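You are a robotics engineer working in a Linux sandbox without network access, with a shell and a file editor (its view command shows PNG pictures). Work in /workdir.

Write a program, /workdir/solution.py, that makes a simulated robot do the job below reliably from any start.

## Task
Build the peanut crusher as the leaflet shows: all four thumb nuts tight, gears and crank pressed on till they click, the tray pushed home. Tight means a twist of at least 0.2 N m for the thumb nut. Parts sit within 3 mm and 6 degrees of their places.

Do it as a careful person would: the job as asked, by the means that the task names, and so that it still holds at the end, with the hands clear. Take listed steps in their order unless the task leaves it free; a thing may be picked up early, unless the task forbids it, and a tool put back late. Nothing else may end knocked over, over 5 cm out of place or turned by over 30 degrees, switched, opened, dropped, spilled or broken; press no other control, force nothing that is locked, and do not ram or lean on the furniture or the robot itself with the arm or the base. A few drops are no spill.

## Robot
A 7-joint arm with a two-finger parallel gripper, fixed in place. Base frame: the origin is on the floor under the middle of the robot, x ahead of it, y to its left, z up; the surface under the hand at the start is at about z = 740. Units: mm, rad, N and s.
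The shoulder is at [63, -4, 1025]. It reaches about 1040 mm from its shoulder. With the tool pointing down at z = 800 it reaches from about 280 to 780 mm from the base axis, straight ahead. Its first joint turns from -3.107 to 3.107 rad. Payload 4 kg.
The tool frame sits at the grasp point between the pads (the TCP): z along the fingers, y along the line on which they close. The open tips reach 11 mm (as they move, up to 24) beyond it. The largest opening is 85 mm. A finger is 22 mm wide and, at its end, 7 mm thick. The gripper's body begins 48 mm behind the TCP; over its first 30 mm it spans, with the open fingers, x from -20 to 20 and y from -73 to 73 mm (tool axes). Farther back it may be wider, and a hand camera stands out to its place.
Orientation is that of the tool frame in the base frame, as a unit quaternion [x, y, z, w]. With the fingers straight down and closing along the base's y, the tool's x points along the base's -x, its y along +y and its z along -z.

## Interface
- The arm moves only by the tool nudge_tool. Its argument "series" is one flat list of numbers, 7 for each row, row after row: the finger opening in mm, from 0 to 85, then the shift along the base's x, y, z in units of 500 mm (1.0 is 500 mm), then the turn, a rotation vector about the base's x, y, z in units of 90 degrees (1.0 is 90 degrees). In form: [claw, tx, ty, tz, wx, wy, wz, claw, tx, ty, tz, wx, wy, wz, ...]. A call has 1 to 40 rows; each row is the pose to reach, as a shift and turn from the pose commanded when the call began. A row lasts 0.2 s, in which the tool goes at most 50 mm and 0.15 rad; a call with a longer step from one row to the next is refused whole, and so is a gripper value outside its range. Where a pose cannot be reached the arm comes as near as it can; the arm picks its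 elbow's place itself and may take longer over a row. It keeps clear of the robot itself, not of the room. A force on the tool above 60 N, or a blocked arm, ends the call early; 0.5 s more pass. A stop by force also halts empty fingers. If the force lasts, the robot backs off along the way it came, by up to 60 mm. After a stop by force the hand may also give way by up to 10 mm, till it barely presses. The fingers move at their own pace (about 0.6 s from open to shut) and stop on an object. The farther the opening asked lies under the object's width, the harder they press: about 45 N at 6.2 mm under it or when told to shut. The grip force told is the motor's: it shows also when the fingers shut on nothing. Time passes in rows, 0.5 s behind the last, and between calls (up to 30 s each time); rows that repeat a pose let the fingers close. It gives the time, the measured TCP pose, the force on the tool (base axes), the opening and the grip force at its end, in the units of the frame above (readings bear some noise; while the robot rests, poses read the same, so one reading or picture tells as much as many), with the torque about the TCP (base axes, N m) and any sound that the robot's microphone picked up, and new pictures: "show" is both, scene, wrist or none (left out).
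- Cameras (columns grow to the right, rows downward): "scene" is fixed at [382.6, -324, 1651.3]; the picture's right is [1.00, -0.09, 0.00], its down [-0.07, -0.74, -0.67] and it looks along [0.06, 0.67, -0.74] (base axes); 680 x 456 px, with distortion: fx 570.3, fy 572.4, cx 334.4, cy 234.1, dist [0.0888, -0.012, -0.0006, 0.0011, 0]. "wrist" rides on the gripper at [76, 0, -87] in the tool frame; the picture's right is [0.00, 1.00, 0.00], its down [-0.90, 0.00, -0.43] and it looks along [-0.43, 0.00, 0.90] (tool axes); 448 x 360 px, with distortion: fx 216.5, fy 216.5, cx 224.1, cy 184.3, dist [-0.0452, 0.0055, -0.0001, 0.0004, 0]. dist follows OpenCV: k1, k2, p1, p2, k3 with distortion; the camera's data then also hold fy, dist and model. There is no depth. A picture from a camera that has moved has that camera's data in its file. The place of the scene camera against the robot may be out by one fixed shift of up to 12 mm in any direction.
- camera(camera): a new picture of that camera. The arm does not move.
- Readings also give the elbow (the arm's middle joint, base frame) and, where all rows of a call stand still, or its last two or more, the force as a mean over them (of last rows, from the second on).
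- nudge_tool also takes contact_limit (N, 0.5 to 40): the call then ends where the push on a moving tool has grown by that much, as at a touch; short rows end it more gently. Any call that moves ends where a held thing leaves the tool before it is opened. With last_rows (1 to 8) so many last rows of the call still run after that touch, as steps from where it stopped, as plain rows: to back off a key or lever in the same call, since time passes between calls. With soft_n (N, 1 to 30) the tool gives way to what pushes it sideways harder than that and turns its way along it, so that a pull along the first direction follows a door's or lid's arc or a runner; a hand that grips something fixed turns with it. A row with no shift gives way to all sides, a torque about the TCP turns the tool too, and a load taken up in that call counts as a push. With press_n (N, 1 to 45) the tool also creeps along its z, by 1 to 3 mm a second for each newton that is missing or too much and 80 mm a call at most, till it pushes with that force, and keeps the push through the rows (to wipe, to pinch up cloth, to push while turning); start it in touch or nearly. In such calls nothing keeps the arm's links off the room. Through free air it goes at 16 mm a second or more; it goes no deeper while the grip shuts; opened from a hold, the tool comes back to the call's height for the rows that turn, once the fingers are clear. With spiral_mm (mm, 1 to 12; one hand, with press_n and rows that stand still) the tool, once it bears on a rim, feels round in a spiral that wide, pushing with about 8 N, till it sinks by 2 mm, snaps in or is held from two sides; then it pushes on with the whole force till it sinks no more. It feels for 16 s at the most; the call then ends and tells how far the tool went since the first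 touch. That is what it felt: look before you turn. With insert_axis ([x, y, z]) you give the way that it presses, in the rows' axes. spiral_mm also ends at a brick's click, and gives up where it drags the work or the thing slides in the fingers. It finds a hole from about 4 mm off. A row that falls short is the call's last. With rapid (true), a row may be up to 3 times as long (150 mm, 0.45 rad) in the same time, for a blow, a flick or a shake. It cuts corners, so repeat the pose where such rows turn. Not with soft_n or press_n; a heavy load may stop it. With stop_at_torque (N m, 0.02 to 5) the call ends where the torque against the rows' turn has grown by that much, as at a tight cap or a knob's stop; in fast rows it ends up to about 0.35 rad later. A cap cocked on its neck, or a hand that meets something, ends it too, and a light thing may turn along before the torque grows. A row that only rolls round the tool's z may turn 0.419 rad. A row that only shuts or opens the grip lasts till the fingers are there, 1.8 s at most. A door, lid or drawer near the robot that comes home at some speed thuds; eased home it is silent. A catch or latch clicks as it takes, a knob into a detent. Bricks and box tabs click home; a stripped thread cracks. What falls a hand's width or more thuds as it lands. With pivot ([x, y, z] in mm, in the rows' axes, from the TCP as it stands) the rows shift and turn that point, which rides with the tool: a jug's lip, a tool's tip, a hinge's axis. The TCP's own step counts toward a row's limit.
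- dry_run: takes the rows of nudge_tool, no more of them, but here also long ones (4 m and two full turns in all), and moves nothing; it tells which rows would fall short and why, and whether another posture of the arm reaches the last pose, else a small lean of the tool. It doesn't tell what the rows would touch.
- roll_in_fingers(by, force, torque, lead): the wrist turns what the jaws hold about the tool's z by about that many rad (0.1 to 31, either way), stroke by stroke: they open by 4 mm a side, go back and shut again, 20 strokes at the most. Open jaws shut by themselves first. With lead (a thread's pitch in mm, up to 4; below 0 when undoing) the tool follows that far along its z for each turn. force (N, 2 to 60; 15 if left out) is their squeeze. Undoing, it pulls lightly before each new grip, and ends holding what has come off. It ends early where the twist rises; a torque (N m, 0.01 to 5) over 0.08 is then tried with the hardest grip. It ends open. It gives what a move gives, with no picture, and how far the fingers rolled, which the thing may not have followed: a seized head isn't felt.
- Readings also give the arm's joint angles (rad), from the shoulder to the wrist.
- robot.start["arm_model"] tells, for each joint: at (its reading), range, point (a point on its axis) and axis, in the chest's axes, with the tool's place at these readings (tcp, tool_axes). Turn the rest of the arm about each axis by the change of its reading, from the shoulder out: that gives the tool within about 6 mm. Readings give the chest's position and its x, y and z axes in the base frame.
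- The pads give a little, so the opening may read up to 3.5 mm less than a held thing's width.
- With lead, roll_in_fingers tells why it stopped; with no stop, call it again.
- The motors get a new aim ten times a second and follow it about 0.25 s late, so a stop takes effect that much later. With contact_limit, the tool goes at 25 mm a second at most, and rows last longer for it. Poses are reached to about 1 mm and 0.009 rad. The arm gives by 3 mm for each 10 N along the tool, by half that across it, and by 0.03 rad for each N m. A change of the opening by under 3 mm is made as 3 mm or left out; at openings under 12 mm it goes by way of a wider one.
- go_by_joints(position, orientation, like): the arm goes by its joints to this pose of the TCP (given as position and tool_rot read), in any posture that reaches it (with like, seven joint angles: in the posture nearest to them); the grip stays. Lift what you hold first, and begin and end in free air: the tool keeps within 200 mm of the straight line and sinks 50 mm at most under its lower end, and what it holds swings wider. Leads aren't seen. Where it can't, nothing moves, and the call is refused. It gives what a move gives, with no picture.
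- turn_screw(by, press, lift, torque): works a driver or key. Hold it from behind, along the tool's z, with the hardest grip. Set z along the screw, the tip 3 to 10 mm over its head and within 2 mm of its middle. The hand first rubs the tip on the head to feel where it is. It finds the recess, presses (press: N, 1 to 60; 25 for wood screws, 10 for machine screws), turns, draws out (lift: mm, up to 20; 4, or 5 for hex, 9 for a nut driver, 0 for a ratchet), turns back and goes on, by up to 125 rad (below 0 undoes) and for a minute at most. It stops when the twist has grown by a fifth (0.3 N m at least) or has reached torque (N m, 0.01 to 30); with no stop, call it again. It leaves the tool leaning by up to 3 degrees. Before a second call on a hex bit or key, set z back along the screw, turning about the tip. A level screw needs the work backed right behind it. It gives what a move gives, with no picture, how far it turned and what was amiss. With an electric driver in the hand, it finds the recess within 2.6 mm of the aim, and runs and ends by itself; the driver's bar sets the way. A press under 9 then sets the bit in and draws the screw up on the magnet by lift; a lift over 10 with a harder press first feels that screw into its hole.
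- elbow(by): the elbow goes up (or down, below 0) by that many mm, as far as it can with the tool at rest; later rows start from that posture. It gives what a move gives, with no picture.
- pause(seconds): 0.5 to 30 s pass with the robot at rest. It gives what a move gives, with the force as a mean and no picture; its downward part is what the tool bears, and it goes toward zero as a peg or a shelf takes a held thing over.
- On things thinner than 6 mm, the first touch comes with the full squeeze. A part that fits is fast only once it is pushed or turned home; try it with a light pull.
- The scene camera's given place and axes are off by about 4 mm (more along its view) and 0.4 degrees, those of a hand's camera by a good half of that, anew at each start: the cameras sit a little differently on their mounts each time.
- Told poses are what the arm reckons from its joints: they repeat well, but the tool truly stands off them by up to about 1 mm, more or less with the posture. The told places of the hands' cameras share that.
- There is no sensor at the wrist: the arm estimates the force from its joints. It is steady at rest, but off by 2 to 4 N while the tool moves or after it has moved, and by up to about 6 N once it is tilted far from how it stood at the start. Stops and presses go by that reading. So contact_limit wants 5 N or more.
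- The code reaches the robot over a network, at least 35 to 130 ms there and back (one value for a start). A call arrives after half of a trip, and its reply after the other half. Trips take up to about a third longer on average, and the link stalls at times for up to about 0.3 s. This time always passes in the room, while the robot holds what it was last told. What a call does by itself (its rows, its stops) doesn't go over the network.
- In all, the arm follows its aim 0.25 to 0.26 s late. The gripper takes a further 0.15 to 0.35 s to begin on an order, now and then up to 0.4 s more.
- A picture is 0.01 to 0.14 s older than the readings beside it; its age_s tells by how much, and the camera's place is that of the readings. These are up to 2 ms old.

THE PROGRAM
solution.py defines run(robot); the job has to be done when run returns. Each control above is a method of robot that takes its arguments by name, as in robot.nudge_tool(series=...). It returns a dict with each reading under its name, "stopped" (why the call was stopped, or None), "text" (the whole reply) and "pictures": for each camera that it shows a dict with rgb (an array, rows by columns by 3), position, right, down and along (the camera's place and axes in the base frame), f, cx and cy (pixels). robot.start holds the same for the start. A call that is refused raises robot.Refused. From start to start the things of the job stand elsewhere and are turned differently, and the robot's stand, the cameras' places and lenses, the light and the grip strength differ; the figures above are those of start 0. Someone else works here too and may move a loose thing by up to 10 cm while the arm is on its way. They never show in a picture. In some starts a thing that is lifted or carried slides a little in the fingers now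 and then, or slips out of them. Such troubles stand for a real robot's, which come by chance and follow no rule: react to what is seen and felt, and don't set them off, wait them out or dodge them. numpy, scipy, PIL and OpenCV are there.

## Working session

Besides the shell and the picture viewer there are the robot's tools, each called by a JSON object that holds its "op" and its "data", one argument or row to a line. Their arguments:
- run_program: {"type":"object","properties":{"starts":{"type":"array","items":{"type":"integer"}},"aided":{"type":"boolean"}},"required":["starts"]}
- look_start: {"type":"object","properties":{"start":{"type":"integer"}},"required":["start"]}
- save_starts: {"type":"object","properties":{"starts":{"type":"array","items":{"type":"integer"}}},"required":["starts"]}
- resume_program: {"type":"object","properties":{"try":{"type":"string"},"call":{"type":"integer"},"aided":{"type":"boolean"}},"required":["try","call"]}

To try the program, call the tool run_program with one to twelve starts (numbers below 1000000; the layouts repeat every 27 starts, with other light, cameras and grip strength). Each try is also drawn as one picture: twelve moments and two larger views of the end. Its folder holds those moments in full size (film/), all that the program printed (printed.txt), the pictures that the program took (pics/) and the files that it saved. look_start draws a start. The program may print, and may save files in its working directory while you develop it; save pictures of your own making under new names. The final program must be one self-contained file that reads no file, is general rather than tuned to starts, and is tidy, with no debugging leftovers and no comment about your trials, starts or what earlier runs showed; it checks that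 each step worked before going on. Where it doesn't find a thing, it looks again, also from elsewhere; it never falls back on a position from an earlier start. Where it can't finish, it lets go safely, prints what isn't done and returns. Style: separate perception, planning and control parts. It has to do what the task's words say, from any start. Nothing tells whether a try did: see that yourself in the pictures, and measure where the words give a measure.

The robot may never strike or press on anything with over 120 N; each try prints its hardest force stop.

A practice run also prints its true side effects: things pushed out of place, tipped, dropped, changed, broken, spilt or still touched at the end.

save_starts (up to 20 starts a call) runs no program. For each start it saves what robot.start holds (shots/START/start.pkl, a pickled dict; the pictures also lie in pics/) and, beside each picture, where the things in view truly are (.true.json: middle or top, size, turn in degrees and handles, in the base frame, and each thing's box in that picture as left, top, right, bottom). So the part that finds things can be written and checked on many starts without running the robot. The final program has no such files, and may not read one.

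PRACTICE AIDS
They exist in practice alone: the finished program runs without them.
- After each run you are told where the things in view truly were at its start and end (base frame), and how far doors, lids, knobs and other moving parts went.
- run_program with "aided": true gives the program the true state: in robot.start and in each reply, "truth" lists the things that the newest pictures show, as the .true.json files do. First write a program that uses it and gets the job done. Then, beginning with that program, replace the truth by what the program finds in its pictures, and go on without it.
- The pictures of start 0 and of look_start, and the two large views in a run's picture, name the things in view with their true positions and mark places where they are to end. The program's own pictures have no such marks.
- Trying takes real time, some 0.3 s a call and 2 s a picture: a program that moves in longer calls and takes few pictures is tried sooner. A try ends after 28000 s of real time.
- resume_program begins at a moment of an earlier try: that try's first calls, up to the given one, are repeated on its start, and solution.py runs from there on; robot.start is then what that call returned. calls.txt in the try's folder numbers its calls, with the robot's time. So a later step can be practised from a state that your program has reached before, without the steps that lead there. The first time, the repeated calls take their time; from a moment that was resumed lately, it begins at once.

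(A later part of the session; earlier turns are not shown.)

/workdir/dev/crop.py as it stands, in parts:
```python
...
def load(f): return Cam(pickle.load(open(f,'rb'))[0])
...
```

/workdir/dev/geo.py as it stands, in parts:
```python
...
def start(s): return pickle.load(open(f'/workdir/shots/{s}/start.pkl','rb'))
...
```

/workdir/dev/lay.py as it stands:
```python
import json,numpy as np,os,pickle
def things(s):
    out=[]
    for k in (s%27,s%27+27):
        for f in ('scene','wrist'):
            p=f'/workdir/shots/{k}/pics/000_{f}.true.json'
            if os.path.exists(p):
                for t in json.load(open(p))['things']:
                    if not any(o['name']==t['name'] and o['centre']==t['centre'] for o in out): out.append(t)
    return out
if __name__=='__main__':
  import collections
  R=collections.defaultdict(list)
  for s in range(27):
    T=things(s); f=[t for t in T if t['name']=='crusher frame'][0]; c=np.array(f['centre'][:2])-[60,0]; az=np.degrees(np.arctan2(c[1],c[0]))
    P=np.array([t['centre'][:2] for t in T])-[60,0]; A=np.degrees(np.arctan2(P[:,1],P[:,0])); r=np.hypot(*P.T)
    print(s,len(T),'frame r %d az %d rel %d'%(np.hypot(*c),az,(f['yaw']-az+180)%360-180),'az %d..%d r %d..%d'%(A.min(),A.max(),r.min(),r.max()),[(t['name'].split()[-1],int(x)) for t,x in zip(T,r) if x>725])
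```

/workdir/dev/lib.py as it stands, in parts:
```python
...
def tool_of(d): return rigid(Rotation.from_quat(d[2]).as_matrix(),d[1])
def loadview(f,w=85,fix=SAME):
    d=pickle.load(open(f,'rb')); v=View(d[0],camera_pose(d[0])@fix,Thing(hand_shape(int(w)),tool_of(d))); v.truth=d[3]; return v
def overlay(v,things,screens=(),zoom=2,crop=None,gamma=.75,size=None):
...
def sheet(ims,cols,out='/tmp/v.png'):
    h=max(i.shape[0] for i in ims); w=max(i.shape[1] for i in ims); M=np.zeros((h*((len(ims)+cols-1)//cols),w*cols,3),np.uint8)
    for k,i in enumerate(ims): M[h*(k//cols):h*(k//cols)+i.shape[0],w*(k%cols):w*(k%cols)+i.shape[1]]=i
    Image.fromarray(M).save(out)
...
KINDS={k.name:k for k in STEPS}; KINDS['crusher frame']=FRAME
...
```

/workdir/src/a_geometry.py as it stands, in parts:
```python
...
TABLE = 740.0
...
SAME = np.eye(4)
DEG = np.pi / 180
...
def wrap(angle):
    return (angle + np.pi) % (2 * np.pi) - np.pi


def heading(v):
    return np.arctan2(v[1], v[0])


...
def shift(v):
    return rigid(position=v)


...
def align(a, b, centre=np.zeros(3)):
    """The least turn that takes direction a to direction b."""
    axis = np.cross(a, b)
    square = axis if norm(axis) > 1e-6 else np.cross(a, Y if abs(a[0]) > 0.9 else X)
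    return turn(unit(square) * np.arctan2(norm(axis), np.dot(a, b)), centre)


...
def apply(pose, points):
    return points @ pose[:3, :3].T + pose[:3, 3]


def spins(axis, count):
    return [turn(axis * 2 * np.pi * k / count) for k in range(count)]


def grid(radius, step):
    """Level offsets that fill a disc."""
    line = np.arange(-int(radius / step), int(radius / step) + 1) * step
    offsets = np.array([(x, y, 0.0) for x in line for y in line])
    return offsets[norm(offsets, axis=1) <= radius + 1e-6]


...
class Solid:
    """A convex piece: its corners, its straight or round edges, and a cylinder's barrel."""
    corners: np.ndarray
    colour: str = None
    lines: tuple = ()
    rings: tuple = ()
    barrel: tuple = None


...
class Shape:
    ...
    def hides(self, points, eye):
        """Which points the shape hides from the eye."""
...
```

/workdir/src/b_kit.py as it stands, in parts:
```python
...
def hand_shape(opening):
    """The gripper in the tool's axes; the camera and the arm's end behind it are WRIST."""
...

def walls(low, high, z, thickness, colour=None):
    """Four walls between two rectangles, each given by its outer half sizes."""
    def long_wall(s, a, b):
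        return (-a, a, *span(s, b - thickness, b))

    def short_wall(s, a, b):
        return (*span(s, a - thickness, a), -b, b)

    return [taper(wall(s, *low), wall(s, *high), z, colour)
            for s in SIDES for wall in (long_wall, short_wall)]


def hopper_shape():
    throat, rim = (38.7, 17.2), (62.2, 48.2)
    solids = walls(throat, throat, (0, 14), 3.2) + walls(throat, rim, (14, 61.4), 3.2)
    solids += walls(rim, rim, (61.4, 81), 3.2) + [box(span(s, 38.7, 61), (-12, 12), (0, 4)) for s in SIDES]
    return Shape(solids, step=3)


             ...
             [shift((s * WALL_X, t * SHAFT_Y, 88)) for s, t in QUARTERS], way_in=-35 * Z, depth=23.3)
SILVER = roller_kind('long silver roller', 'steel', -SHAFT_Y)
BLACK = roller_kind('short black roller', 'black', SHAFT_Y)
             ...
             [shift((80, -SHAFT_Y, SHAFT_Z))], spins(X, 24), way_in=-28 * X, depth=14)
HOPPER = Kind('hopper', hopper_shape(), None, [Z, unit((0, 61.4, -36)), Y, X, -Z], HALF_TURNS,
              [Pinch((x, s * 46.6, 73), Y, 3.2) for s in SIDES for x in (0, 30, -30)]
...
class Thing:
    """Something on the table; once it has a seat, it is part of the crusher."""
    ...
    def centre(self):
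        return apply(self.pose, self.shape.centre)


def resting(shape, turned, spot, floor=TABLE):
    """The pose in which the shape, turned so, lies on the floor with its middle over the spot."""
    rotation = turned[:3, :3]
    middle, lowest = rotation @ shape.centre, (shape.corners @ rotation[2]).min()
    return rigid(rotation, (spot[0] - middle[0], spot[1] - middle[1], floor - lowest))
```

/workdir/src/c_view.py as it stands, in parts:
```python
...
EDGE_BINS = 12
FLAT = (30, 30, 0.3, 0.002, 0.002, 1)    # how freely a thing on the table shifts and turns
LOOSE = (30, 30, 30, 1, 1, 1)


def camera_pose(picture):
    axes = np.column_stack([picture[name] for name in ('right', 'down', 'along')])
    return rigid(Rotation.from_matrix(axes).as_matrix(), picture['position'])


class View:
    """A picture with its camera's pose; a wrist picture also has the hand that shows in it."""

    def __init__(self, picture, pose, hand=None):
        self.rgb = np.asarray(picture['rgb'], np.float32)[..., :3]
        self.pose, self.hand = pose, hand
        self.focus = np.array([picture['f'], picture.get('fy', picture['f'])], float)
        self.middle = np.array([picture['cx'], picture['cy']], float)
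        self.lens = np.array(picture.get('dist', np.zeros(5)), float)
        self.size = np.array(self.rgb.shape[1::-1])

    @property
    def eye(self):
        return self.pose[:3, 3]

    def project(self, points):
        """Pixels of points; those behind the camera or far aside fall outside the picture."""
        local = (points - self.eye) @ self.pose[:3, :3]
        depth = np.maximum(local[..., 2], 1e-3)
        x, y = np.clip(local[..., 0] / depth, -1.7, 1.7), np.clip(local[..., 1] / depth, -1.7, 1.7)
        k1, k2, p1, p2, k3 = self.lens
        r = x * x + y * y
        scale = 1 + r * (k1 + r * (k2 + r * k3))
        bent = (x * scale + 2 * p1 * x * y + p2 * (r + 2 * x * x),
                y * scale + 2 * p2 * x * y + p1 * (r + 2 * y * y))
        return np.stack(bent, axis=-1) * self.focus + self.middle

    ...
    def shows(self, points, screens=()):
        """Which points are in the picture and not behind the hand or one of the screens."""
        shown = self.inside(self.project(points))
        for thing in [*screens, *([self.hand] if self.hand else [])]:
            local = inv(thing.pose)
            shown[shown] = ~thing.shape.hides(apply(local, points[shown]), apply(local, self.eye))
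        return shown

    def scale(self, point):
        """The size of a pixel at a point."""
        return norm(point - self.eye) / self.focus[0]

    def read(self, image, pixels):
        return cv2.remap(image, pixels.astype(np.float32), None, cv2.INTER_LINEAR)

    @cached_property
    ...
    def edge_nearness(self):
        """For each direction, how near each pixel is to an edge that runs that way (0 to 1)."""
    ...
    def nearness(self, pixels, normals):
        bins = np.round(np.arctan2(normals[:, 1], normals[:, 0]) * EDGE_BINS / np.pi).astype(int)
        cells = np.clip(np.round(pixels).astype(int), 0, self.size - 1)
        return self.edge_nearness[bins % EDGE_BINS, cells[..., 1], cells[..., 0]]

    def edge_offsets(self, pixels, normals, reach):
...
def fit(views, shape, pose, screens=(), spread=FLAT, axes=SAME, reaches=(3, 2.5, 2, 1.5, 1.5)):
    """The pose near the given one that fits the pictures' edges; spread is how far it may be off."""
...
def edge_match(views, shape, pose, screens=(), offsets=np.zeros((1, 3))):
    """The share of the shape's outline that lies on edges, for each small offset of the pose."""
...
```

View /tmp/v.png

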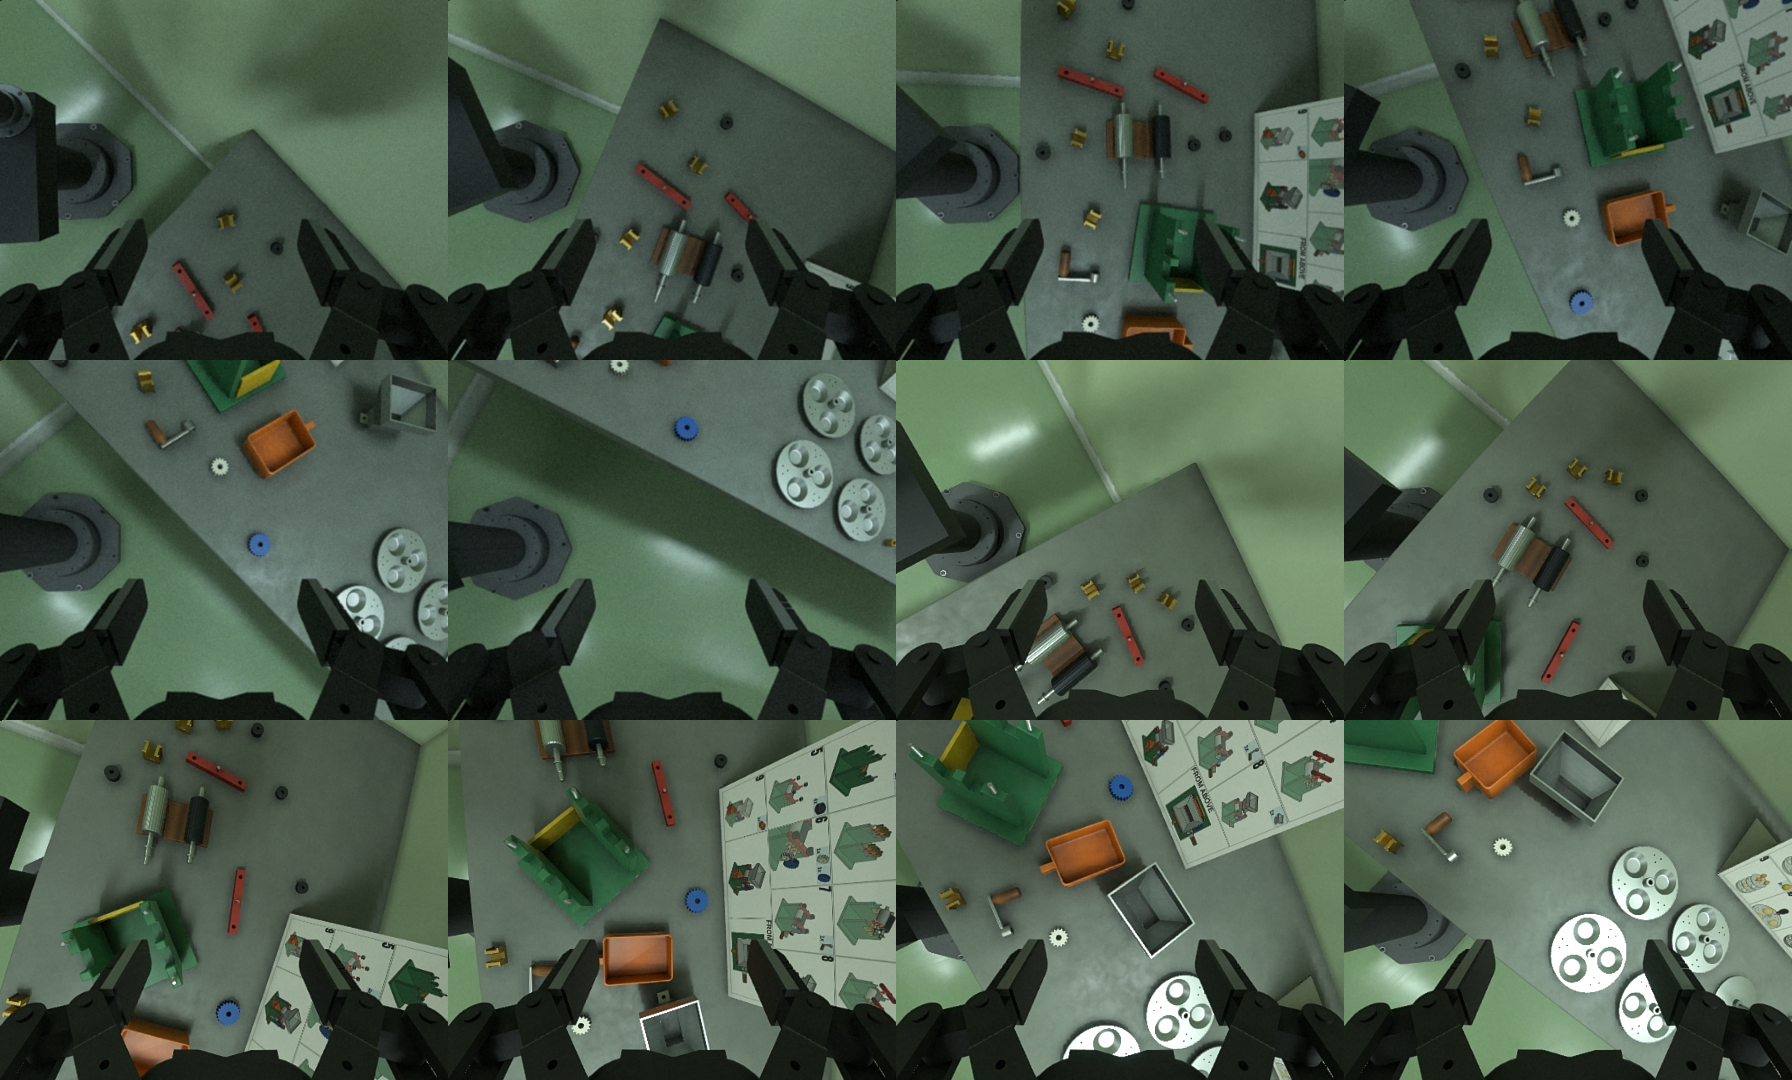

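View /tmp/m.png

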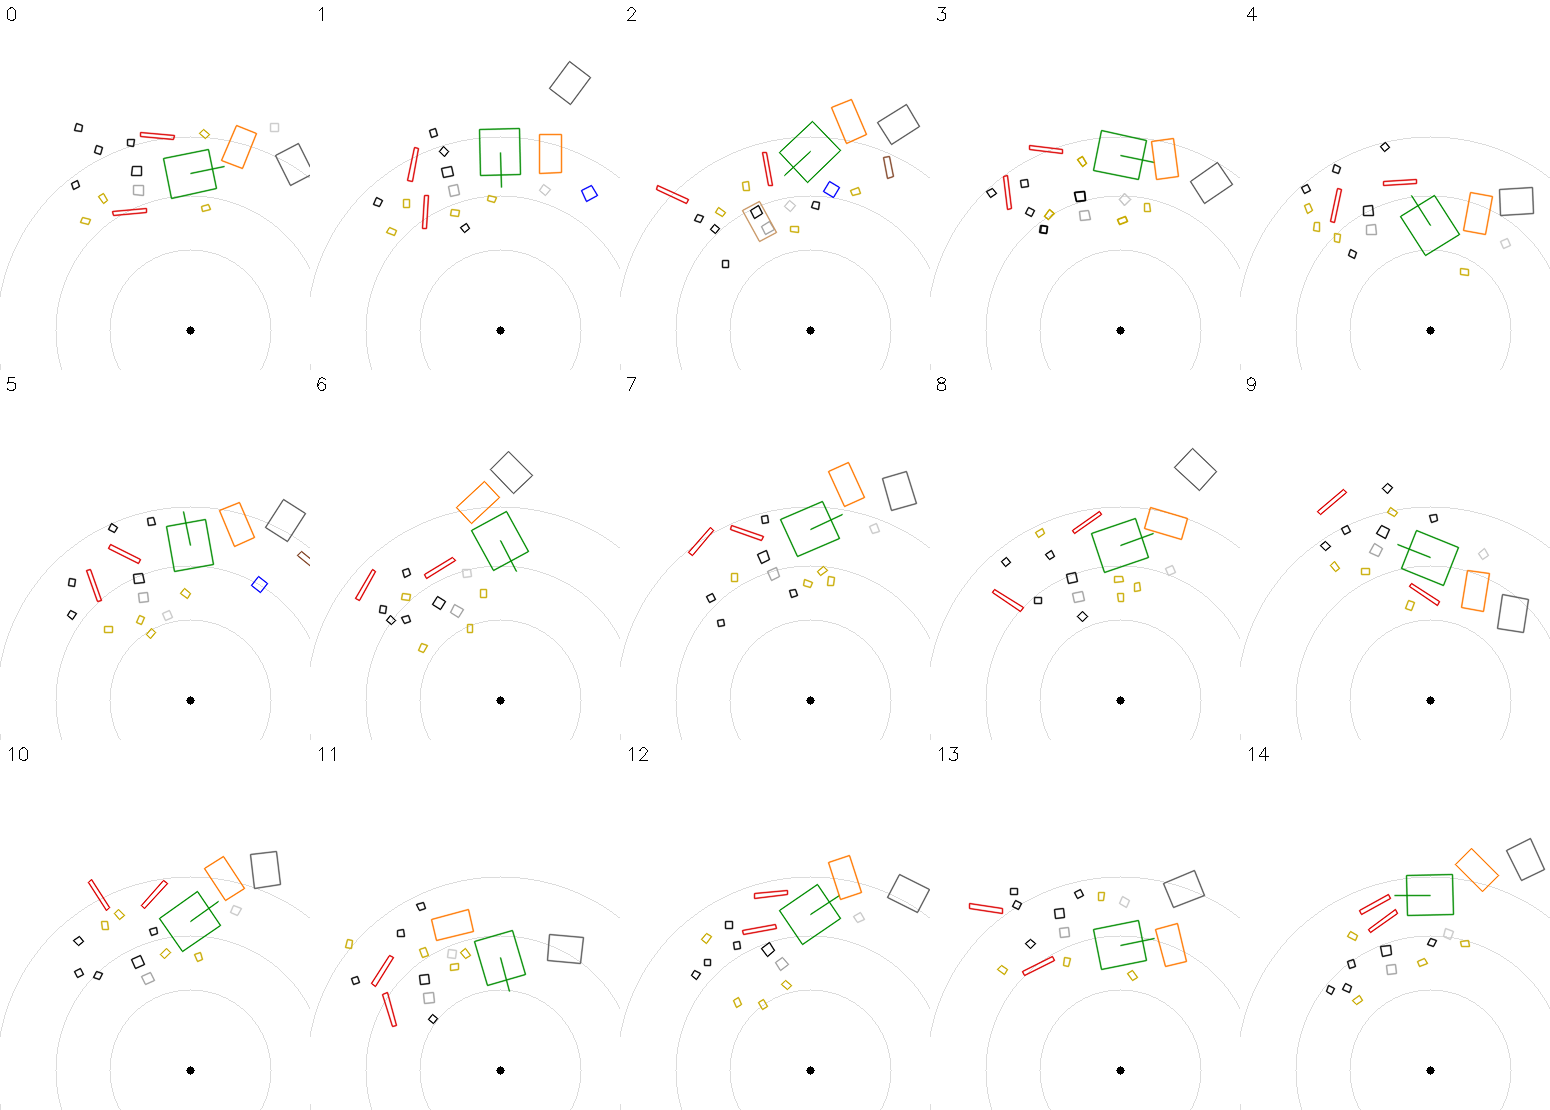

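```bash
cd /workdir/dev; cat > t4.py <<'E'
from lib import *
from lay import things
for s in range(40):
    st=pickle.load(open(f'../shots/{s}/start.pkl','rb')); p=st['pictures']['scene']; e=np.array(p['position']); a=np.array(p['along']); c=e+a*(740-e[2])/a[2]
    T=things(s); f=[t for t in T if t['name']=='crusher frame'][0]; az=heading(c-[60,0,0]); A=[np.degrees(wrap(heading(np.array(t['centre'])-[60,0,0])-az)) for t in T]
    print(s,'az %.0f r %.0f'%(np.degrees(az),norm(c[:2]-[60,0])),'frame rel %.0f'%np.degrees(wrap(heading(np.array(f['centre'])-[60,0,0])-az)),'parts %.0f..%.0f'%(min(A),max(A)),'look %.0f'%np.degrees(heading(a)),'d',np.round(c[:2]-f['centre'][:2]),'q',np.array(st['joint angles']).round(1))
print(st.keys(), st['arm_model'])
E
python t4.py
```

```text
0 az 51 r 636 frame rel -8 parts -41..35 look 85 d [-26. 103.] q [ 0.6  0.2 -0.   1.4  0.   1.5  2.5]
1 az 42 r 644 frame rel -9 parts -42..39 look 106 d [-71.  68.] q [ 0.9  0.3 -0.   1.6  0.   1.3  2.2]
2 az 31 r 538 frame rel -16 parts -42..36 look 103 d [-175.  106.] q [-0.5  0.6 -0.9  1.4  0.5  1.4  2.7]
3 az 5 r 501 frame rel -10 parts -42..33 look 75 d [-146.   99.] q [-0.6  0.4 -1.2  1.6  0.4  1.4  2.4]
4 az 15 r 500 frame rel -9 parts -50..39 look 59 d [99. 87.] q [ 0.7  0.5 -0.1  1.2  0.   1.5  2.4]
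5 az 27 r 465 frame rel 1 parts -39..55 look 109 d [-90. -57.] q [-0.8  0.6 -1.5  1.4  0.6  1.7  2.5]
6 az 34 r 604 frame rel -26 parts -29..30 look 98 d [-85. 257.] q [ 1.4  0.1 -0.   1.6  0.   1.4  1.7]
7 az 29 r 565 frame rel -12 parts -35..38 look 115 d [-109.   84.] q [ 0.2  0.4  0.8  1.5 -0.3  1.4 -2.5]
8 az 34 r 671 frame rel -8 parts -30..40 look 93 d [ 39. 129.] q [ 0.5  0.5 -0.2  1.3  0.1  1.4  2.4]
9 az 29 r 510 frame rel -1 parts -45..34 look -38 d [-21.   4.] q [-0.6  0.6 -1.1  1.5  0.5  1.4  2.7]
10 az 31 r 542 frame rel -10 parts -30..39 look 111 d [-46.  79.] q [ 0.9  0.3 -0.   1.4  0.   1.4  2.2]
11 az 9 r 498 frame rel -22 parts -51..39 look 67 d [ 88. 174.] q [ 0.   0.3 -0.7  1.6  0.2  1.3  2.4]
12 az 23 r 510 frame rel -9 parts -38..42 look 118 d [-88.  55.] q [ 0.   0.3 -0.6  1.4  0.1  1.5  2.5]
13 az 48 r 508 frame rel -15 parts -37..35 look 122 d [-48. 125.] q [ 2.1 -0.7  1.4  1.7  0.7  1.6  2.4]
14 az 21 r 536 frame rel -3 parts -28..48 look 114 d [-117.   -5.] q [-0.   0.2  0.5  1.5 -0.1  1.4 -2.6]
15 az -0 r 382 frame rel -9 parts -31..43 look 56 d [-91.  78.] q [-0.6  0.4 -1.1  1.6  0.4  1.4  2.5]
16 az 39 r 558 frame rel 2 parts -35..51 look 87 d [91. 51.] q [-0.4  0.7 -1.2  1.4  0.6  1.5  2.4]
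17 az 27 r 517 frame rel -8 parts -35..44 look 97 d [-53.  58.] q [ 1.   0.2 -0.   1.5  0.   1.4  2.1]
18 az -31 r 505 frame rel -7 parts -25..45 look 63 d [10. 70.] q [-0.5  0.6 -1.1  1.4  0.5  1.5  2.6]
19 az 30 r 603 frame rel -8 parts -39..46 look 82 d [-34.  77.] q [ 1.2  0.1 -0.   1.6  0.   1.5  1.9]
20 az 32 r 579 frame rel -15 parts -35..42 look 95 d [-82. 127.] q [ 0.8  0.3 -0.1  1.4  0.   1.4  2.3]
21 az 29 r 467 frame rel -9 parts -36..47 look 102 d [-88.  48.] q [ 0.1  0.3 -0.5  1.4  0.1  1.5  2.5]
22 az 21 r 673 frame rel -3 parts -27..43 look 105 d [ 0. 40.] q [ 0.2  0.3  0.6  1.6 -0.2  1.3 -2.7]
23 az 32 r 668 frame rel -11 parts -41..33 look 98 d [ -5. 131.] q [ 0.1  0.3 -0.6  1.4  0.1  1.5  2.5]
24 az 32 r 618 frame rel -27 parts -43..41 look 96 d [-26. 279.] q [ 0.2  0.5  0.7  1.4 -0.3  1.4 -2.6]
25 az -20 r 548 frame rel -11 parts -32..45 look 62 d [58. 84.] q [-0.5  0.4 -1.2  1.5  0.4  1.5  2.5]
26 az 6 r 444 frame rel -10 parts -45..49 look -38 d [ 7. 77.] q [-0.2  0.2  0.5  1.4 -0.1  1.5 -2.5]
27 az 55 r 574 frame rel -12 parts -45..32 look 104 d [-96.  78.] q [ 1.5  0.2 -0.4  1.6  0.1  1.4  1.3]
28 az 36 r 605 frame rel -3 parts -36..45 look 92 d [-63.  -3.] q [-0.4  0.4 -1.1  1.6  0.4  1.3  2.4]
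29 az 30 r 598 frame rel -15 parts -41..37 look 93 d [-120.  130.] q [-0.   0.3 -0.5  1.4  0.1  1.5  2.6]
30 az 6 r 654 frame rel -11 parts -43..32 look 47 d [  6. 126.] q [ 2.3 -0.7  1.5  1.6  0.7  1.6  2.4]
31 az 11 r 564 frame rel -6 parts -46..42 look 45 d [168.  72.] q [ 0.8  0.3  0.   1.5 -0.   1.3  2.3]
32 az 26 r 500 frame rel 2 parts -38..56 look 118 d [-56. -48.] q [-0.1  0.5 -0.8  1.2  0.3  1.6  2.6]
33 az 30 r 487 frame rel -22 parts -25..34 look 110 d [-163.  161.] q [ 0.6  0.2 -0.   1.3  0.   1.6  2.5]
34 az 28 r 598 frame rel -11 parts -34..38 look 97 d [-79.  96.] q [ 0.9  0.3 -0.   1.6  0.   1.3  2.2]
35 az 36 r 705 frame rel -10 parts -31..38 look 89 d [ 55. 165.] q [-0.7  0.7 -1.6  1.5  0.7  1.7  2.3]
36 az 35 r 513 frame rel -8 parts -51..28 look 78 d [-46.  52.] q [ 1.2  0.1 -0.   1.6  0.   1.5  2. ]
37 az 31 r 546 frame rel -10 parts -30..39 look 94 d [-44.  83.] q [ 1.   0.3 -0.   1.5  0.   1.3  2.1]
38 az 0 r 456 frame rel -14 parts -42..48 look -48 d [52. 98.] q [-0.8  0.2  0.   1.4 -0.   1.5 -2.3]
39 az 21 r 513 frame rel -7 parts -36..43 look 108 d [-80.  43.] q [ 1.3  0.3 -0.   1.5  0.   1.3  1.9]
dict_keys(['stopped', 'text', 'time', 'position', 'tool_rot', 'force', 'moment', 'gripper_width', 'grasp_force', 'joint angles', 'elbow', 'chest position', 'chest axes', 'pictures', 'arm_model']) {'at': [1.26275, 0.33283, -0.00628, 1.52804, 0.00209, 1.2809, 1.87117], 'range': [[-3.05433, 3.05433], [-2.19911, 2.19911], [-3.05433, 3.05433], [0.03491, 2.53073], [-3.05433, 3.05433], [-2.04204, 2.04204], [-3.05433, 3.05433]], 'point': [[60.0, 0.0, -128.4], [65.1, -1.6, 0.0], [92.0, 61.9, 198.8], [106.8, 129.3, 397.7], [160.0, 321.9, 338.1], [190.0, 418.9, 307.8], [189.8, 418.9, 140.3]], 'axis': [[0.0, 0.0, 1.0], [-0.9529, 0.3032, 0.0], [-0.099, -0.3113, -0.9451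], [-0.9547, 0.2975, 0.0021], [-0.2845, -0.915, 0.286], [-0.9549, 0.2969, 0.0001], [0.0001, 0.0001, 1.0]], 'slides': [False, False, False, False, False, False, False], 'tcp': [189.8, 418.9, -1.7], 'tool_axes': [[-1.0, 0.001, 0.0001], [0.001, 1.0, -0.0001], [-0.0001, -0.0001, -1.0]]}
```

```bash
cd /workdir/dev; cat > t5.py <<'E'
from lib import *
for s in range(109,115):
    T=[]
    for f in [f's{k}' for k in range(6)]+['sc0','sc5']:
        for t in pickle.load(open(f'../runs/008_start{s}/{f}.pkl','rb'))[3]:
            if not any(o['name']==t['name'] and o['centre']==t['centre'] for o in T): T.append(t)
    print(s,[(t['name'],t['centre'],t['size'],t['yaw']) for t in T if t['name'] not in KINDS or (s==109 and t['name'] not in('thumb nut',))])
E
python t5.py
```

```text
109 [('crusher frame', [610.0, 362.0, 805.0], [170.0, 150.0, 131.0], -145.0), ('bearing block', [331.0, 377.0, 752.0], [21.0, 30.0, 24.0], -155.0), ('bearing block', [144.0, 535.0, 752.0], [21.0, 30.0, 24.0], 11.0), ('bearing block', [260.0, 546.0, 752.0], [21.0, 30.0, 24.0], -57.0), ('bearing block', [449.0, 292.0, 752.0], [21.0, 30.0, 24.0], -164.0), ('long silver roller', [398.0, 426.0, 765.0], [35.0, 35.0, 155.0], -134.0), ('short black roller', [442.0, 484.0, 765.0], [35.0, 35.0, 138.0], -134.0), ('clamp bar', [273.0, 471.0, 751.0], [16.0, 124.0, 22.0], -60.0), ('clamp bar', [396.0, 606.0, 751.0], [16.0, 124.0, 22.0], 112.0), ('hopper', [966.0, 287.0, 780.0], [124.0, 96.0, 81.0], -3.0), ('catch tray', [708.0, 202.0, 760.0], [82.0, 142.0, 40.0], 124.0), ('small white gear', [584.0, 147.0, 746.0], [29.0, 29.0, 12.0], 86.0), ('large blue gear', [665.0, 2.0, 746.0], [43.0, 43.0, 12.0], -120.0)]
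110 []
111 []
112 [('leaflet', [796.0, -37.0, 873.0], [420.0, 193.0, 265.0], -92.0), ('steamer plate', [548.0, -495.0, 754.0], [151.0, 149.0, 29.0], -15.0), ('steamer plate', [366.0, -495.0, 754.0], [151.0, 149.0, 29.0], -40.0), ('steamer plate', [366.0, -675.0, 754.0], [151.0, 149.0, 29.0], -90.0)]
113 []
114 []
```

```bash
cd /workdir/dev; cat > t6.py <<'E'
from lib import *
def views_of(s): return [loadview(f'../runs/008_start{s}/s{k}.pkl') for k in range(6)]
def truth_of(s):
    T=[]
    for f in [f's{k}' for k in range(6)]+['sc0','sc5']:
        for t in pickle.load(open(f'../runs/008_start{s}/{f}.pkl','rb'))[3]:
            if not any(o['name']==t['name'] and o['centre']==t['centre'] for o in T): T.append(t)
    return T
if __name__=='__main__':
  ims=[]
  for s in range(109,115):
    V=views_of(s); T=truth_of(s); c=np.array(T[0]['centre'])*[1,1,0]+[0,0,740]
    P=c+grid(350,10); cols=[]
    for v in V:
        sh=v.shows(P); 
        if sh.any(): cols.append(v.read(v.rgb,v.project(P[sh])[None])[0])
    cols=np.vstack(cols); L=np.log(cols+4); ch=np.median(L-L.mean(1,keepdims=True),0); print(s,np.median(cols,0),ch,[round(v.grain,2) for v in V])
    for v in V[2:4]:
        L=np.log(cv2.GaussianBlur(v.rgb,(0,0),.6)+4)-ch; rgb=np.exp(L); hsv=cv2.cvtColor((rgb/255).astype(np.float32),cv2.COLOR_RGB2HSV)
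        o=hsv.copy(); o[...,2]=1; ims.append((cv2.cvtColor(o,cv2.COLOR_HSV2RGB)*255).astype(np.uint8))
  sheet(ims,4)
E
python t6.py
```

```text
109 [70.1  83.64 73.81] [-0.09  0.09 -0.01] [1.11, 1.15, 1.25, 1.27, 1.23, 1.17]
110 [ 92.84 110.22  95.72] [-0.08  0.1  -0.03] [0.82, 0.85, 0.96, 1.04, 0.93, 0.81]
111 [ 90.3  115.   108.31] [-0.15  0.09  0.05] [0.57, 0.6, 0.72, 0.77, 0.78, 0.71]
112 [82.4 94.7 79.9] [-0.05  0.1  -0.05] [0.74, 0.72, 0.77, 0.85, 0.89, 0.89]
113 [ 91.75 101.71  85.46] [-0.02  0.08 -0.07] [0.89, 0.91, 1.0, 1.11, 1.06, 0.96]
114 [86.7  99.83 82.44] [-0.04  0.1  -0.07] [1.1, 1.15, 1.31, 1.29, 1.23, 1.11]
```

View /tmp/v.png

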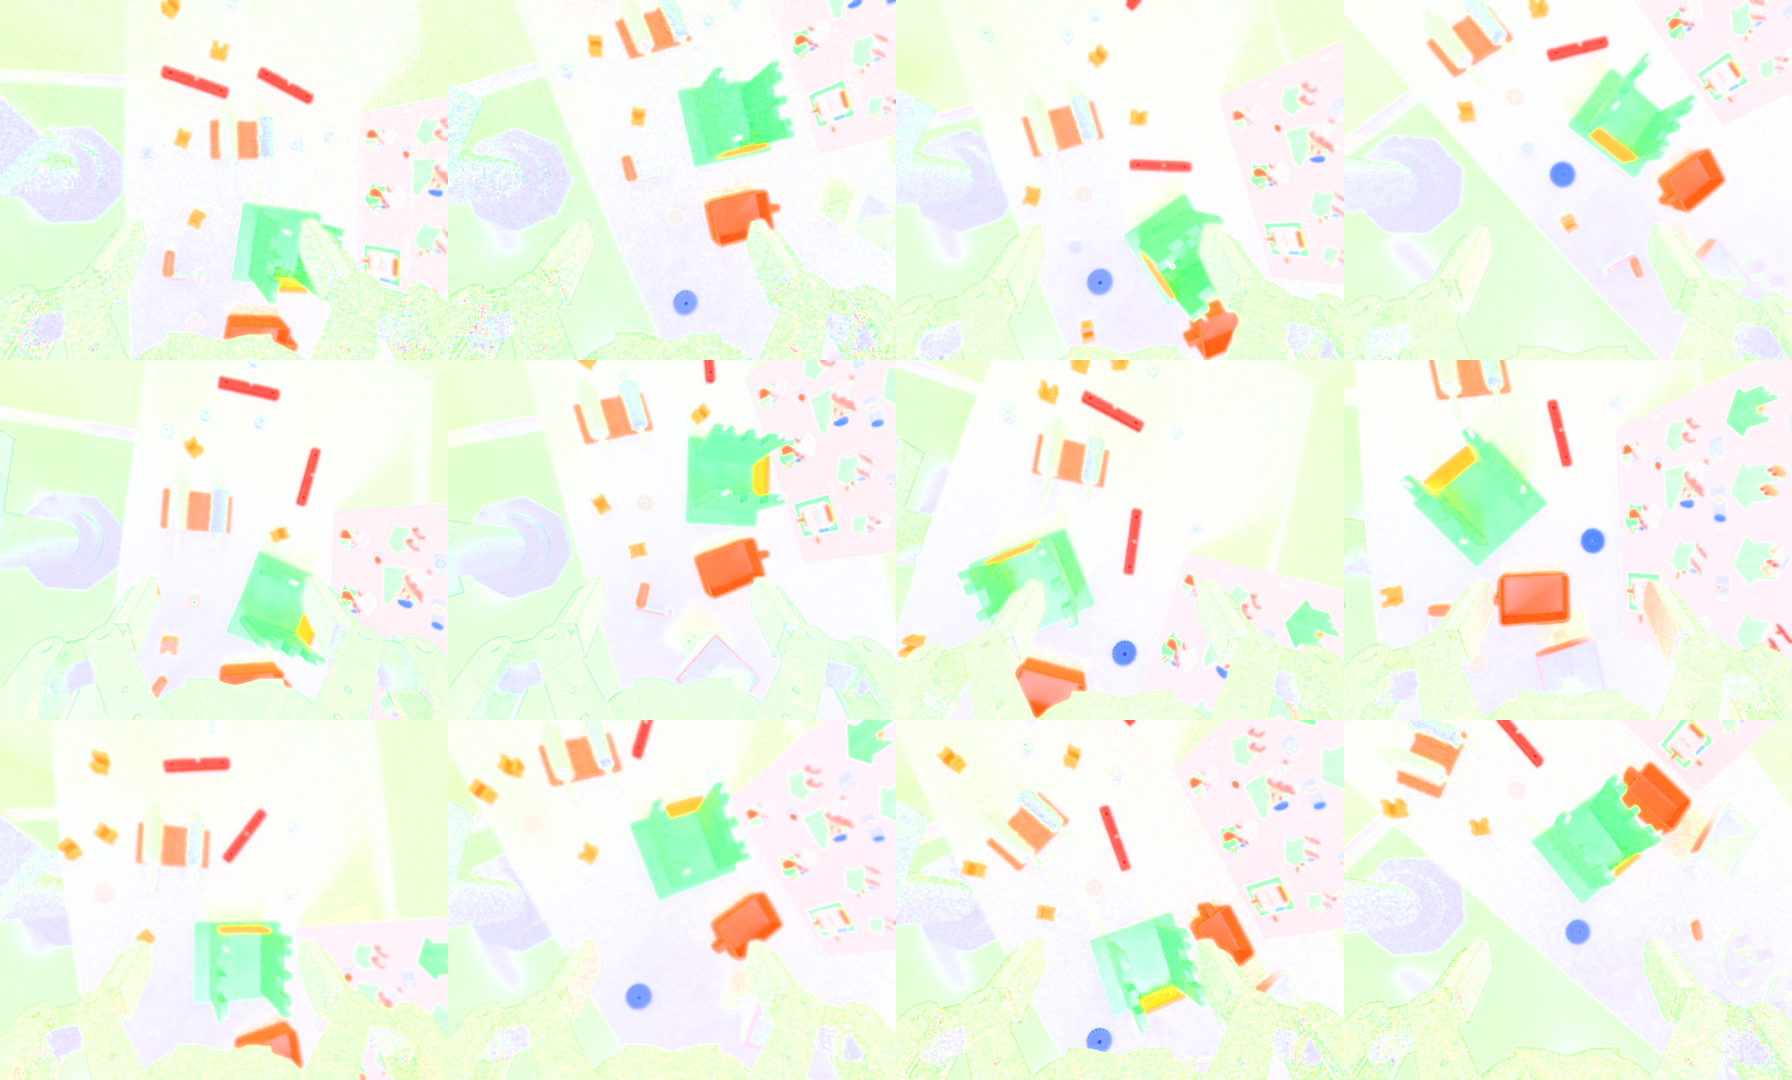

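```bash
cd /workdir; python - <<'E'
p='src/c_view.py'; s=open(p).read()
s=s.replace('''LOOSE = (30, 30, 30, 1, 1, 1)
''','''LOOSE = (30, 30, 30, 1, 1, 1)
HUES = {'red': (1, 10, 0.35), 'orange': (17, 10, 0.5), 'wood': (22, 10, 0.25), 'brass': (41, 13, 0.25),
        'yellow': (46, 14, 0.4), 'green': (140, 25, 0.25), 'blue': (222, 20, 0.25)}    # hue, leeway, saturation
''')
s=s.replace('''    def __init__(self, picture, pose, hand=None):
        self.rgb = np.asarray(picture['rgb'], np.float32)[..., :3]
        self.pose, self.hand = pose, hand
''','''    def __init__(self, picture, tool, opening, lens):
        self.rgb = np.asarray(picture['rgb'], np.float32)[..., :3]
        self.told, self.lens, self.opening = camera_pose(picture), lens, opening
        self.hand = Thing(hand_shape(round(opening)), tool)
''')
s=s.replace('''        self.lens = np.array(picture.get('dist', np.zeros(5)), float)
        self.size = np.array(self.rgb.shape[1::-1])

''','''        self.bend = np.array(picture.get('dist', np.zeros(5)), float)
        self.size = np.array(self.rgb.shape[1::-1])

    @property
    def pose(self):
        return self.told @ self.lens.mount

''')
s=s.replace('''class View:
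    """A picture with its camera's pose; a wrist picture also has the hand that shows in it."""
''','''class Lens:
    """What is learnt of the wrist camera: the error of its told place, and how it sees grey."""
    mount, grey = SAME, np.ones(3, np.float32)


class View:
    """A picture of the wrist camera, with the hand that shows in it."""
''')
s=s.replace("k1, k2, p1, p2, k3 = self.lens","k1, k2, p1, p2, k3 = self.bend")
s=s.replace('''        local = (points - self.eye) @ self.pose[:3, :3]
''','''        pose = self.pose
        local = (points - pose[:3, 3]) @ pose[:3, :3]
''')
s=s.replace("[*screens, *([self.hand] if self.hand else [])]","[*screens, self.hand]")
s=s.replace('''    def read(self, image, pixels):
        return cv2.remap(image, pixels.astype(np.float32), None, cv2.INTER_LINEAR)
''','''    def cells(self, pixels):
        """The rows and columns of pixels."""
        cells = np.clip(np.round(pixels).astype(int), 0, self.size - 1)
        return cells[..., 1], cells[..., 0]

    @cached_property
    def colours(self):
        """For each colour's name, how well each pixel has it (0 to 1)."""
        def above(value, low, high):
            return np.clip((value - low) / (high - low), 0, 1)

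        balanced = (cv2.GaussianBlur(self.rgb, (0, 0), 0.6) + 4) / self.lens.grey
        hue, saturation, value = cv2.split(cv2.cvtColor(balanced, cv2.COLOR_RGB2HSV))
        masks = {name: above(-abs((hue - middle + 180) % 360 - 180), -leeway - 2, -leeway + 2)
                 * above(saturation, least - 0.07, least + 0.07) for name, (middle, leeway, least) in HUES.items()}
        shrink = np.clip((self.eye[2] - TABLE) / self.focus[0] / 5, 0.12, 1)
        small = cv2.resize(np.clip(value * 0.7, 0, 255).astype(np.uint8), None, fx=shrink, fy=shrink,
                           interpolation=cv2.INTER_AREA)
        shade = value * 0.7 / np.maximum(cv2.resize(cv2.medianBlur(small, 21), tuple(self.size)), 1)
        plain = above(-saturation, -0.4, -0.25)
        return dict(masks, black=plain * above(-shade, -0.92, -0.75), white=plain * above(shade, 1.15, 1.4))
''')
s=s.replace('''        cells = np.clip(np.round(pixels).astype(int), 0, self.size - 1)
        return self.edge_nearness[bins % EDGE_BINS, cells[..., 1], cells[..., 0]]
''','''        return self.edge_nearness[(bins % EDGE_BINS, *self.cells(pixels))]
''')
open(p,'w').write(s)
p='src/b_kit.py'; s=open(p).read()
s=s.replace("'long silver roller', 'steel'","'long silver roller', 'white'")
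open(p,'w').write(s)
E
cat > src/d_find.py <<'E'
def colour_match(views, shape, pose, screens=()):
    """The share of the shape's coloured surface that shows in its colour."""
    points, colours = shape.skin
    named = colours != ''
    points, colours, right, count = points[named], colours[named], 0, 0
    for view in views:
        shown = ~shape.hides(points, apply(inv(pose), view.eye))
        shown[shown] = view.shows(apply(pose, points[shown]), screens)
        for colour in set(colours[shown]):
            pixels = view.project(apply(pose, points[shown & (colours == colour)]))
            right, count = right + view.colours[colour][view.cells(pixels)].sum(), count + len(pixels)
    return right / (count + 3) if named.any() else 0.7


def match(views, shape, pose, screens=()):
    """How well the pictures bear out the shape in this pose (0 to 1)."""
    return edge_match(views, shape, pose, screens)[0] * min(colour_match(views, shape, pose, screens) / 0.7, 1)


def best_views(views, point, screens, count):
    """The views that show a place best: unhidden, and from near."""
    around = point + grid(24, 12)
    ranked = sorted(((view.shows(around, screens).mean() ** 2 / view.scale(point), k)
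                     for k, view in enumerate(views)), reverse=True)
    return [views[k] for worth, k in ranked[:count] if worth > 0.3 * ranked[0][0] > 0]


def attitudes(shape, ups, step):
    """The different ways in which the shape can lie with one of these directions up."""
    seen = []
    for up, spin in product(ups, spins(Z, 4 * int(np.ceil(np.pi / 2 / step)))):
        turned = spin @ align(up, Z)
        corners = apply(turned, shape.corners - shape.centre) / shape.radius
        mark = np.r_[(corners.T @ corners).ravel(), (corners.T @ corners ** 2).ravel()] / len(corners)
        if not any(abs(mark - other).max() < 0.003 for other in seen):
            seen.append(mark)
            yield turned


def locate(views, shape, spot, leeway, screens, ups=(Z,), floor=TABLE):
    """How well the shape fits at best, lying within leeway of the spot, and its pose there."""
    spot = np.array([*spot[:2], floor + 10])
    views = best_views(views, spot, screens, 3)
    if not views:
        return 0, SAME
    pixel = views[0].scale(spot)
    offsets, guesses = grid(leeway, max(1.5 * pixel, leeway / 14)), []
    for turned in attitudes(shape, ups, np.clip(4 * pixel / shape.radius, 4 * DEG, 15 * DEG)):
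        pose = resting(shape, turned, spot, floor)
        matches = edge_match(views[:2], shape, pose, screens, offsets)
        guesses.append((matches.max(), shift(offsets[matches.argmax()]) @ pose))
    guesses.sort(key=lambda guess: -guess[0])
    poses = [fit(views, shape, pose, screens) for _, pose in guesses[:6]]
    return max(((match(views, shape, pose, screens), pose) for pose in poses), key=lambda found: found[0])


class PlanView:
    """Pictures laid out on a level plane, to search the whole table."""
    CELL = 4.0

    def __init__(self, views, centre, half_size, height, screens=()):
        line = np.arange(-half_size, half_size, self.CELL)
        self.points = np.stack(np.broadcast_arrays(centre[0] + line, centre[1] + line[:, None], height), axis=-1)
        self.sights = []
        for view in views:
            shown = view.shows(self.points.reshape(-1, 3), screens).reshape(len(line), -1)
            self.sights.append((view, shown, view.project(self.points[shown])))

    def mean(self, measure):
        """The mean over the views of measure(view, points, pixels)."""
        total, count = np.zeros((2, *self.points.shape[:2]), np.float32)
        for view, shown, pixels in self.sights:
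            total[shown] += measure(view, self.points[shown], pixels)
            count += shown
        return total / (count + 0.3)

    def peaks(self, values, apart, count):
        size = 2 * int(apart / self.CELL) + 1
        tops = np.argwhere((values >= cv2.dilate(values, np.ones((size, size)))) & (values > 0.3 * values.max()))
        return [tuple(top) for top in tops[np.argsort(-values[tuple(tops.T)])[:count]]]

    def patches(self, colour, size, count):
        """The middles of the patches of a colour that are about this wide."""
        mask = self.mean(lambda view, _, pixels: view.colours[colour][view.cells(pixels)])
        inner, outer = (cv2.GaussianBlur(mask, (0, 0), share * size / self.CELL) for share in (0.3, 0.7))
        return [self.points[top] for top in self.peaks(inner - outer, size / 2, count)]

    def outlines(self, corners, count):
        """The poses at which a level line through these corners lies on edges."""
        def nearness(way):
            def measure(view, points, pixels):
                return view.nearness(pixels, (view.project(points + way) - pixels)[:, ::-1] * (-1, 1))
            return self.mean(measure)

        edges = [nearness(spin[:3, 0]) for spin in spins(Z, 2 * EDGE_BINS)[:EDGE_BINS]]
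        radius, turns, sums = int(norm(corners, axis=1).max() / self.CELL) + 2, spins(Z, 144)[:72], []
        for spin in turns:
            ends, total = apply(spin, corners), 0
            for a, b in zip(ends, ends[1:]):
                stroke = np.zeros((2 * radius + 1,) * 2, np.float32)
                cv2.line(stroke, *(np.round(end[:2] / self.CELL + radius).astype(int) for end in (a, b)), 1.0)
                edge = edges[round(heading(b - a) * EDGE_BINS / np.pi) % EDGE_BINS]
                total = total + cv2.filter2D(edge, -1, stroke / stroke.sum(), borderType=cv2.BORDER_CONSTANT)
            sums.append(total)
        best = np.argmax(sums, axis=0)
        return [shift(self.points[top] * (1, 1, 0)) @ turns[best[top]]
                for top in self.peaks(np.max(sums, axis=0), 12, count)]
E
sed -i "s/    colour: str = None\n    lines/XX/" src/a_geometry.py
python - <<'E'
p='/workdir/src/a_geometry.py'; s=open(p).read()
s=s.replace("colour: str = None","colour: str = ''").replace("colour=None","colour=''"); open(p,'w').write(s)
p='/workdir/src/b_kit.py'; s=open(p).read()
s=s.replace("colour=None","colour=''").replace("hopper_shape(), None,","hopper_shape(), '',"); open(p,'w').write(s)
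p='/workdir/dev/lib.py'; s=open(p).read()
s=s.replace('''def loadview(f,w=85,fix=SAME):
    d=pickle.load(open(f,'rb')); v=View(d[0],camera_pose(d[0])@fix,Thing(hand_shape(int(w)),tool_of(d))); v.truth=d[3]; return v''','''def loadview(f,w=85,lens=None):
    d=pickle.load(open(f,'rb')); v=View(d[0],tool_of(d),w,lens or Lens()); v.truth=d[3]; return v''')
open(p,'w').write(s)
E
cd dev; cat > t7.py <<'E'
from lib import *
from t6 import truth_of
def load(s):
    lens=Lens(); V=[loadview(f'../runs/008_start{s}/s{k}.pkl',85,lens) for k in range(6)]; T=truth_of(s); c=np.array(T[0]['centre'])*[1,1,0]+[0,0,740]
    P=c+grid(300,10); cols=np.vstack([v.rgb[v.cells(v.project(P[v.shows(P)]))] for v in V])+4; lens.grey=np.median(cols/cols.mean(1,keepdims=True),0).astype(np.float32)
    return V,T,c
if __name__=='__main__':
  ims=[]
  for s in map(int,sys.argv[1:]):
    V,T,c=load(s); t=time.time(); pv=PlanView(V,c,650,752); print('plan',time.time()-t)
    im=np.dstack([pv.mean(lambda v,_,p:v.rgb[...,k][v.cells(p)]) for k in range(3)]); ims.append((255*(im/255)**.7).astype(np.uint8))
    for cols in (('white','green','black'),('wood','brass','blue')): ims.append((np.dstack([pv.mean(lambda v,_,p:v.colours[k][v.cells(p)]) for k in cols])*255).astype(np.uint8))
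  sheet(ims,6)
E
python t7.py 109 110 111 112 113 114
```

```text
plan 0.2432079315185547
plan 0.249617338180542
plan 0.19752073287963867
plan 0.19728493690490723
plan 0.2052602767944336
plan 0.20434284210205078
```

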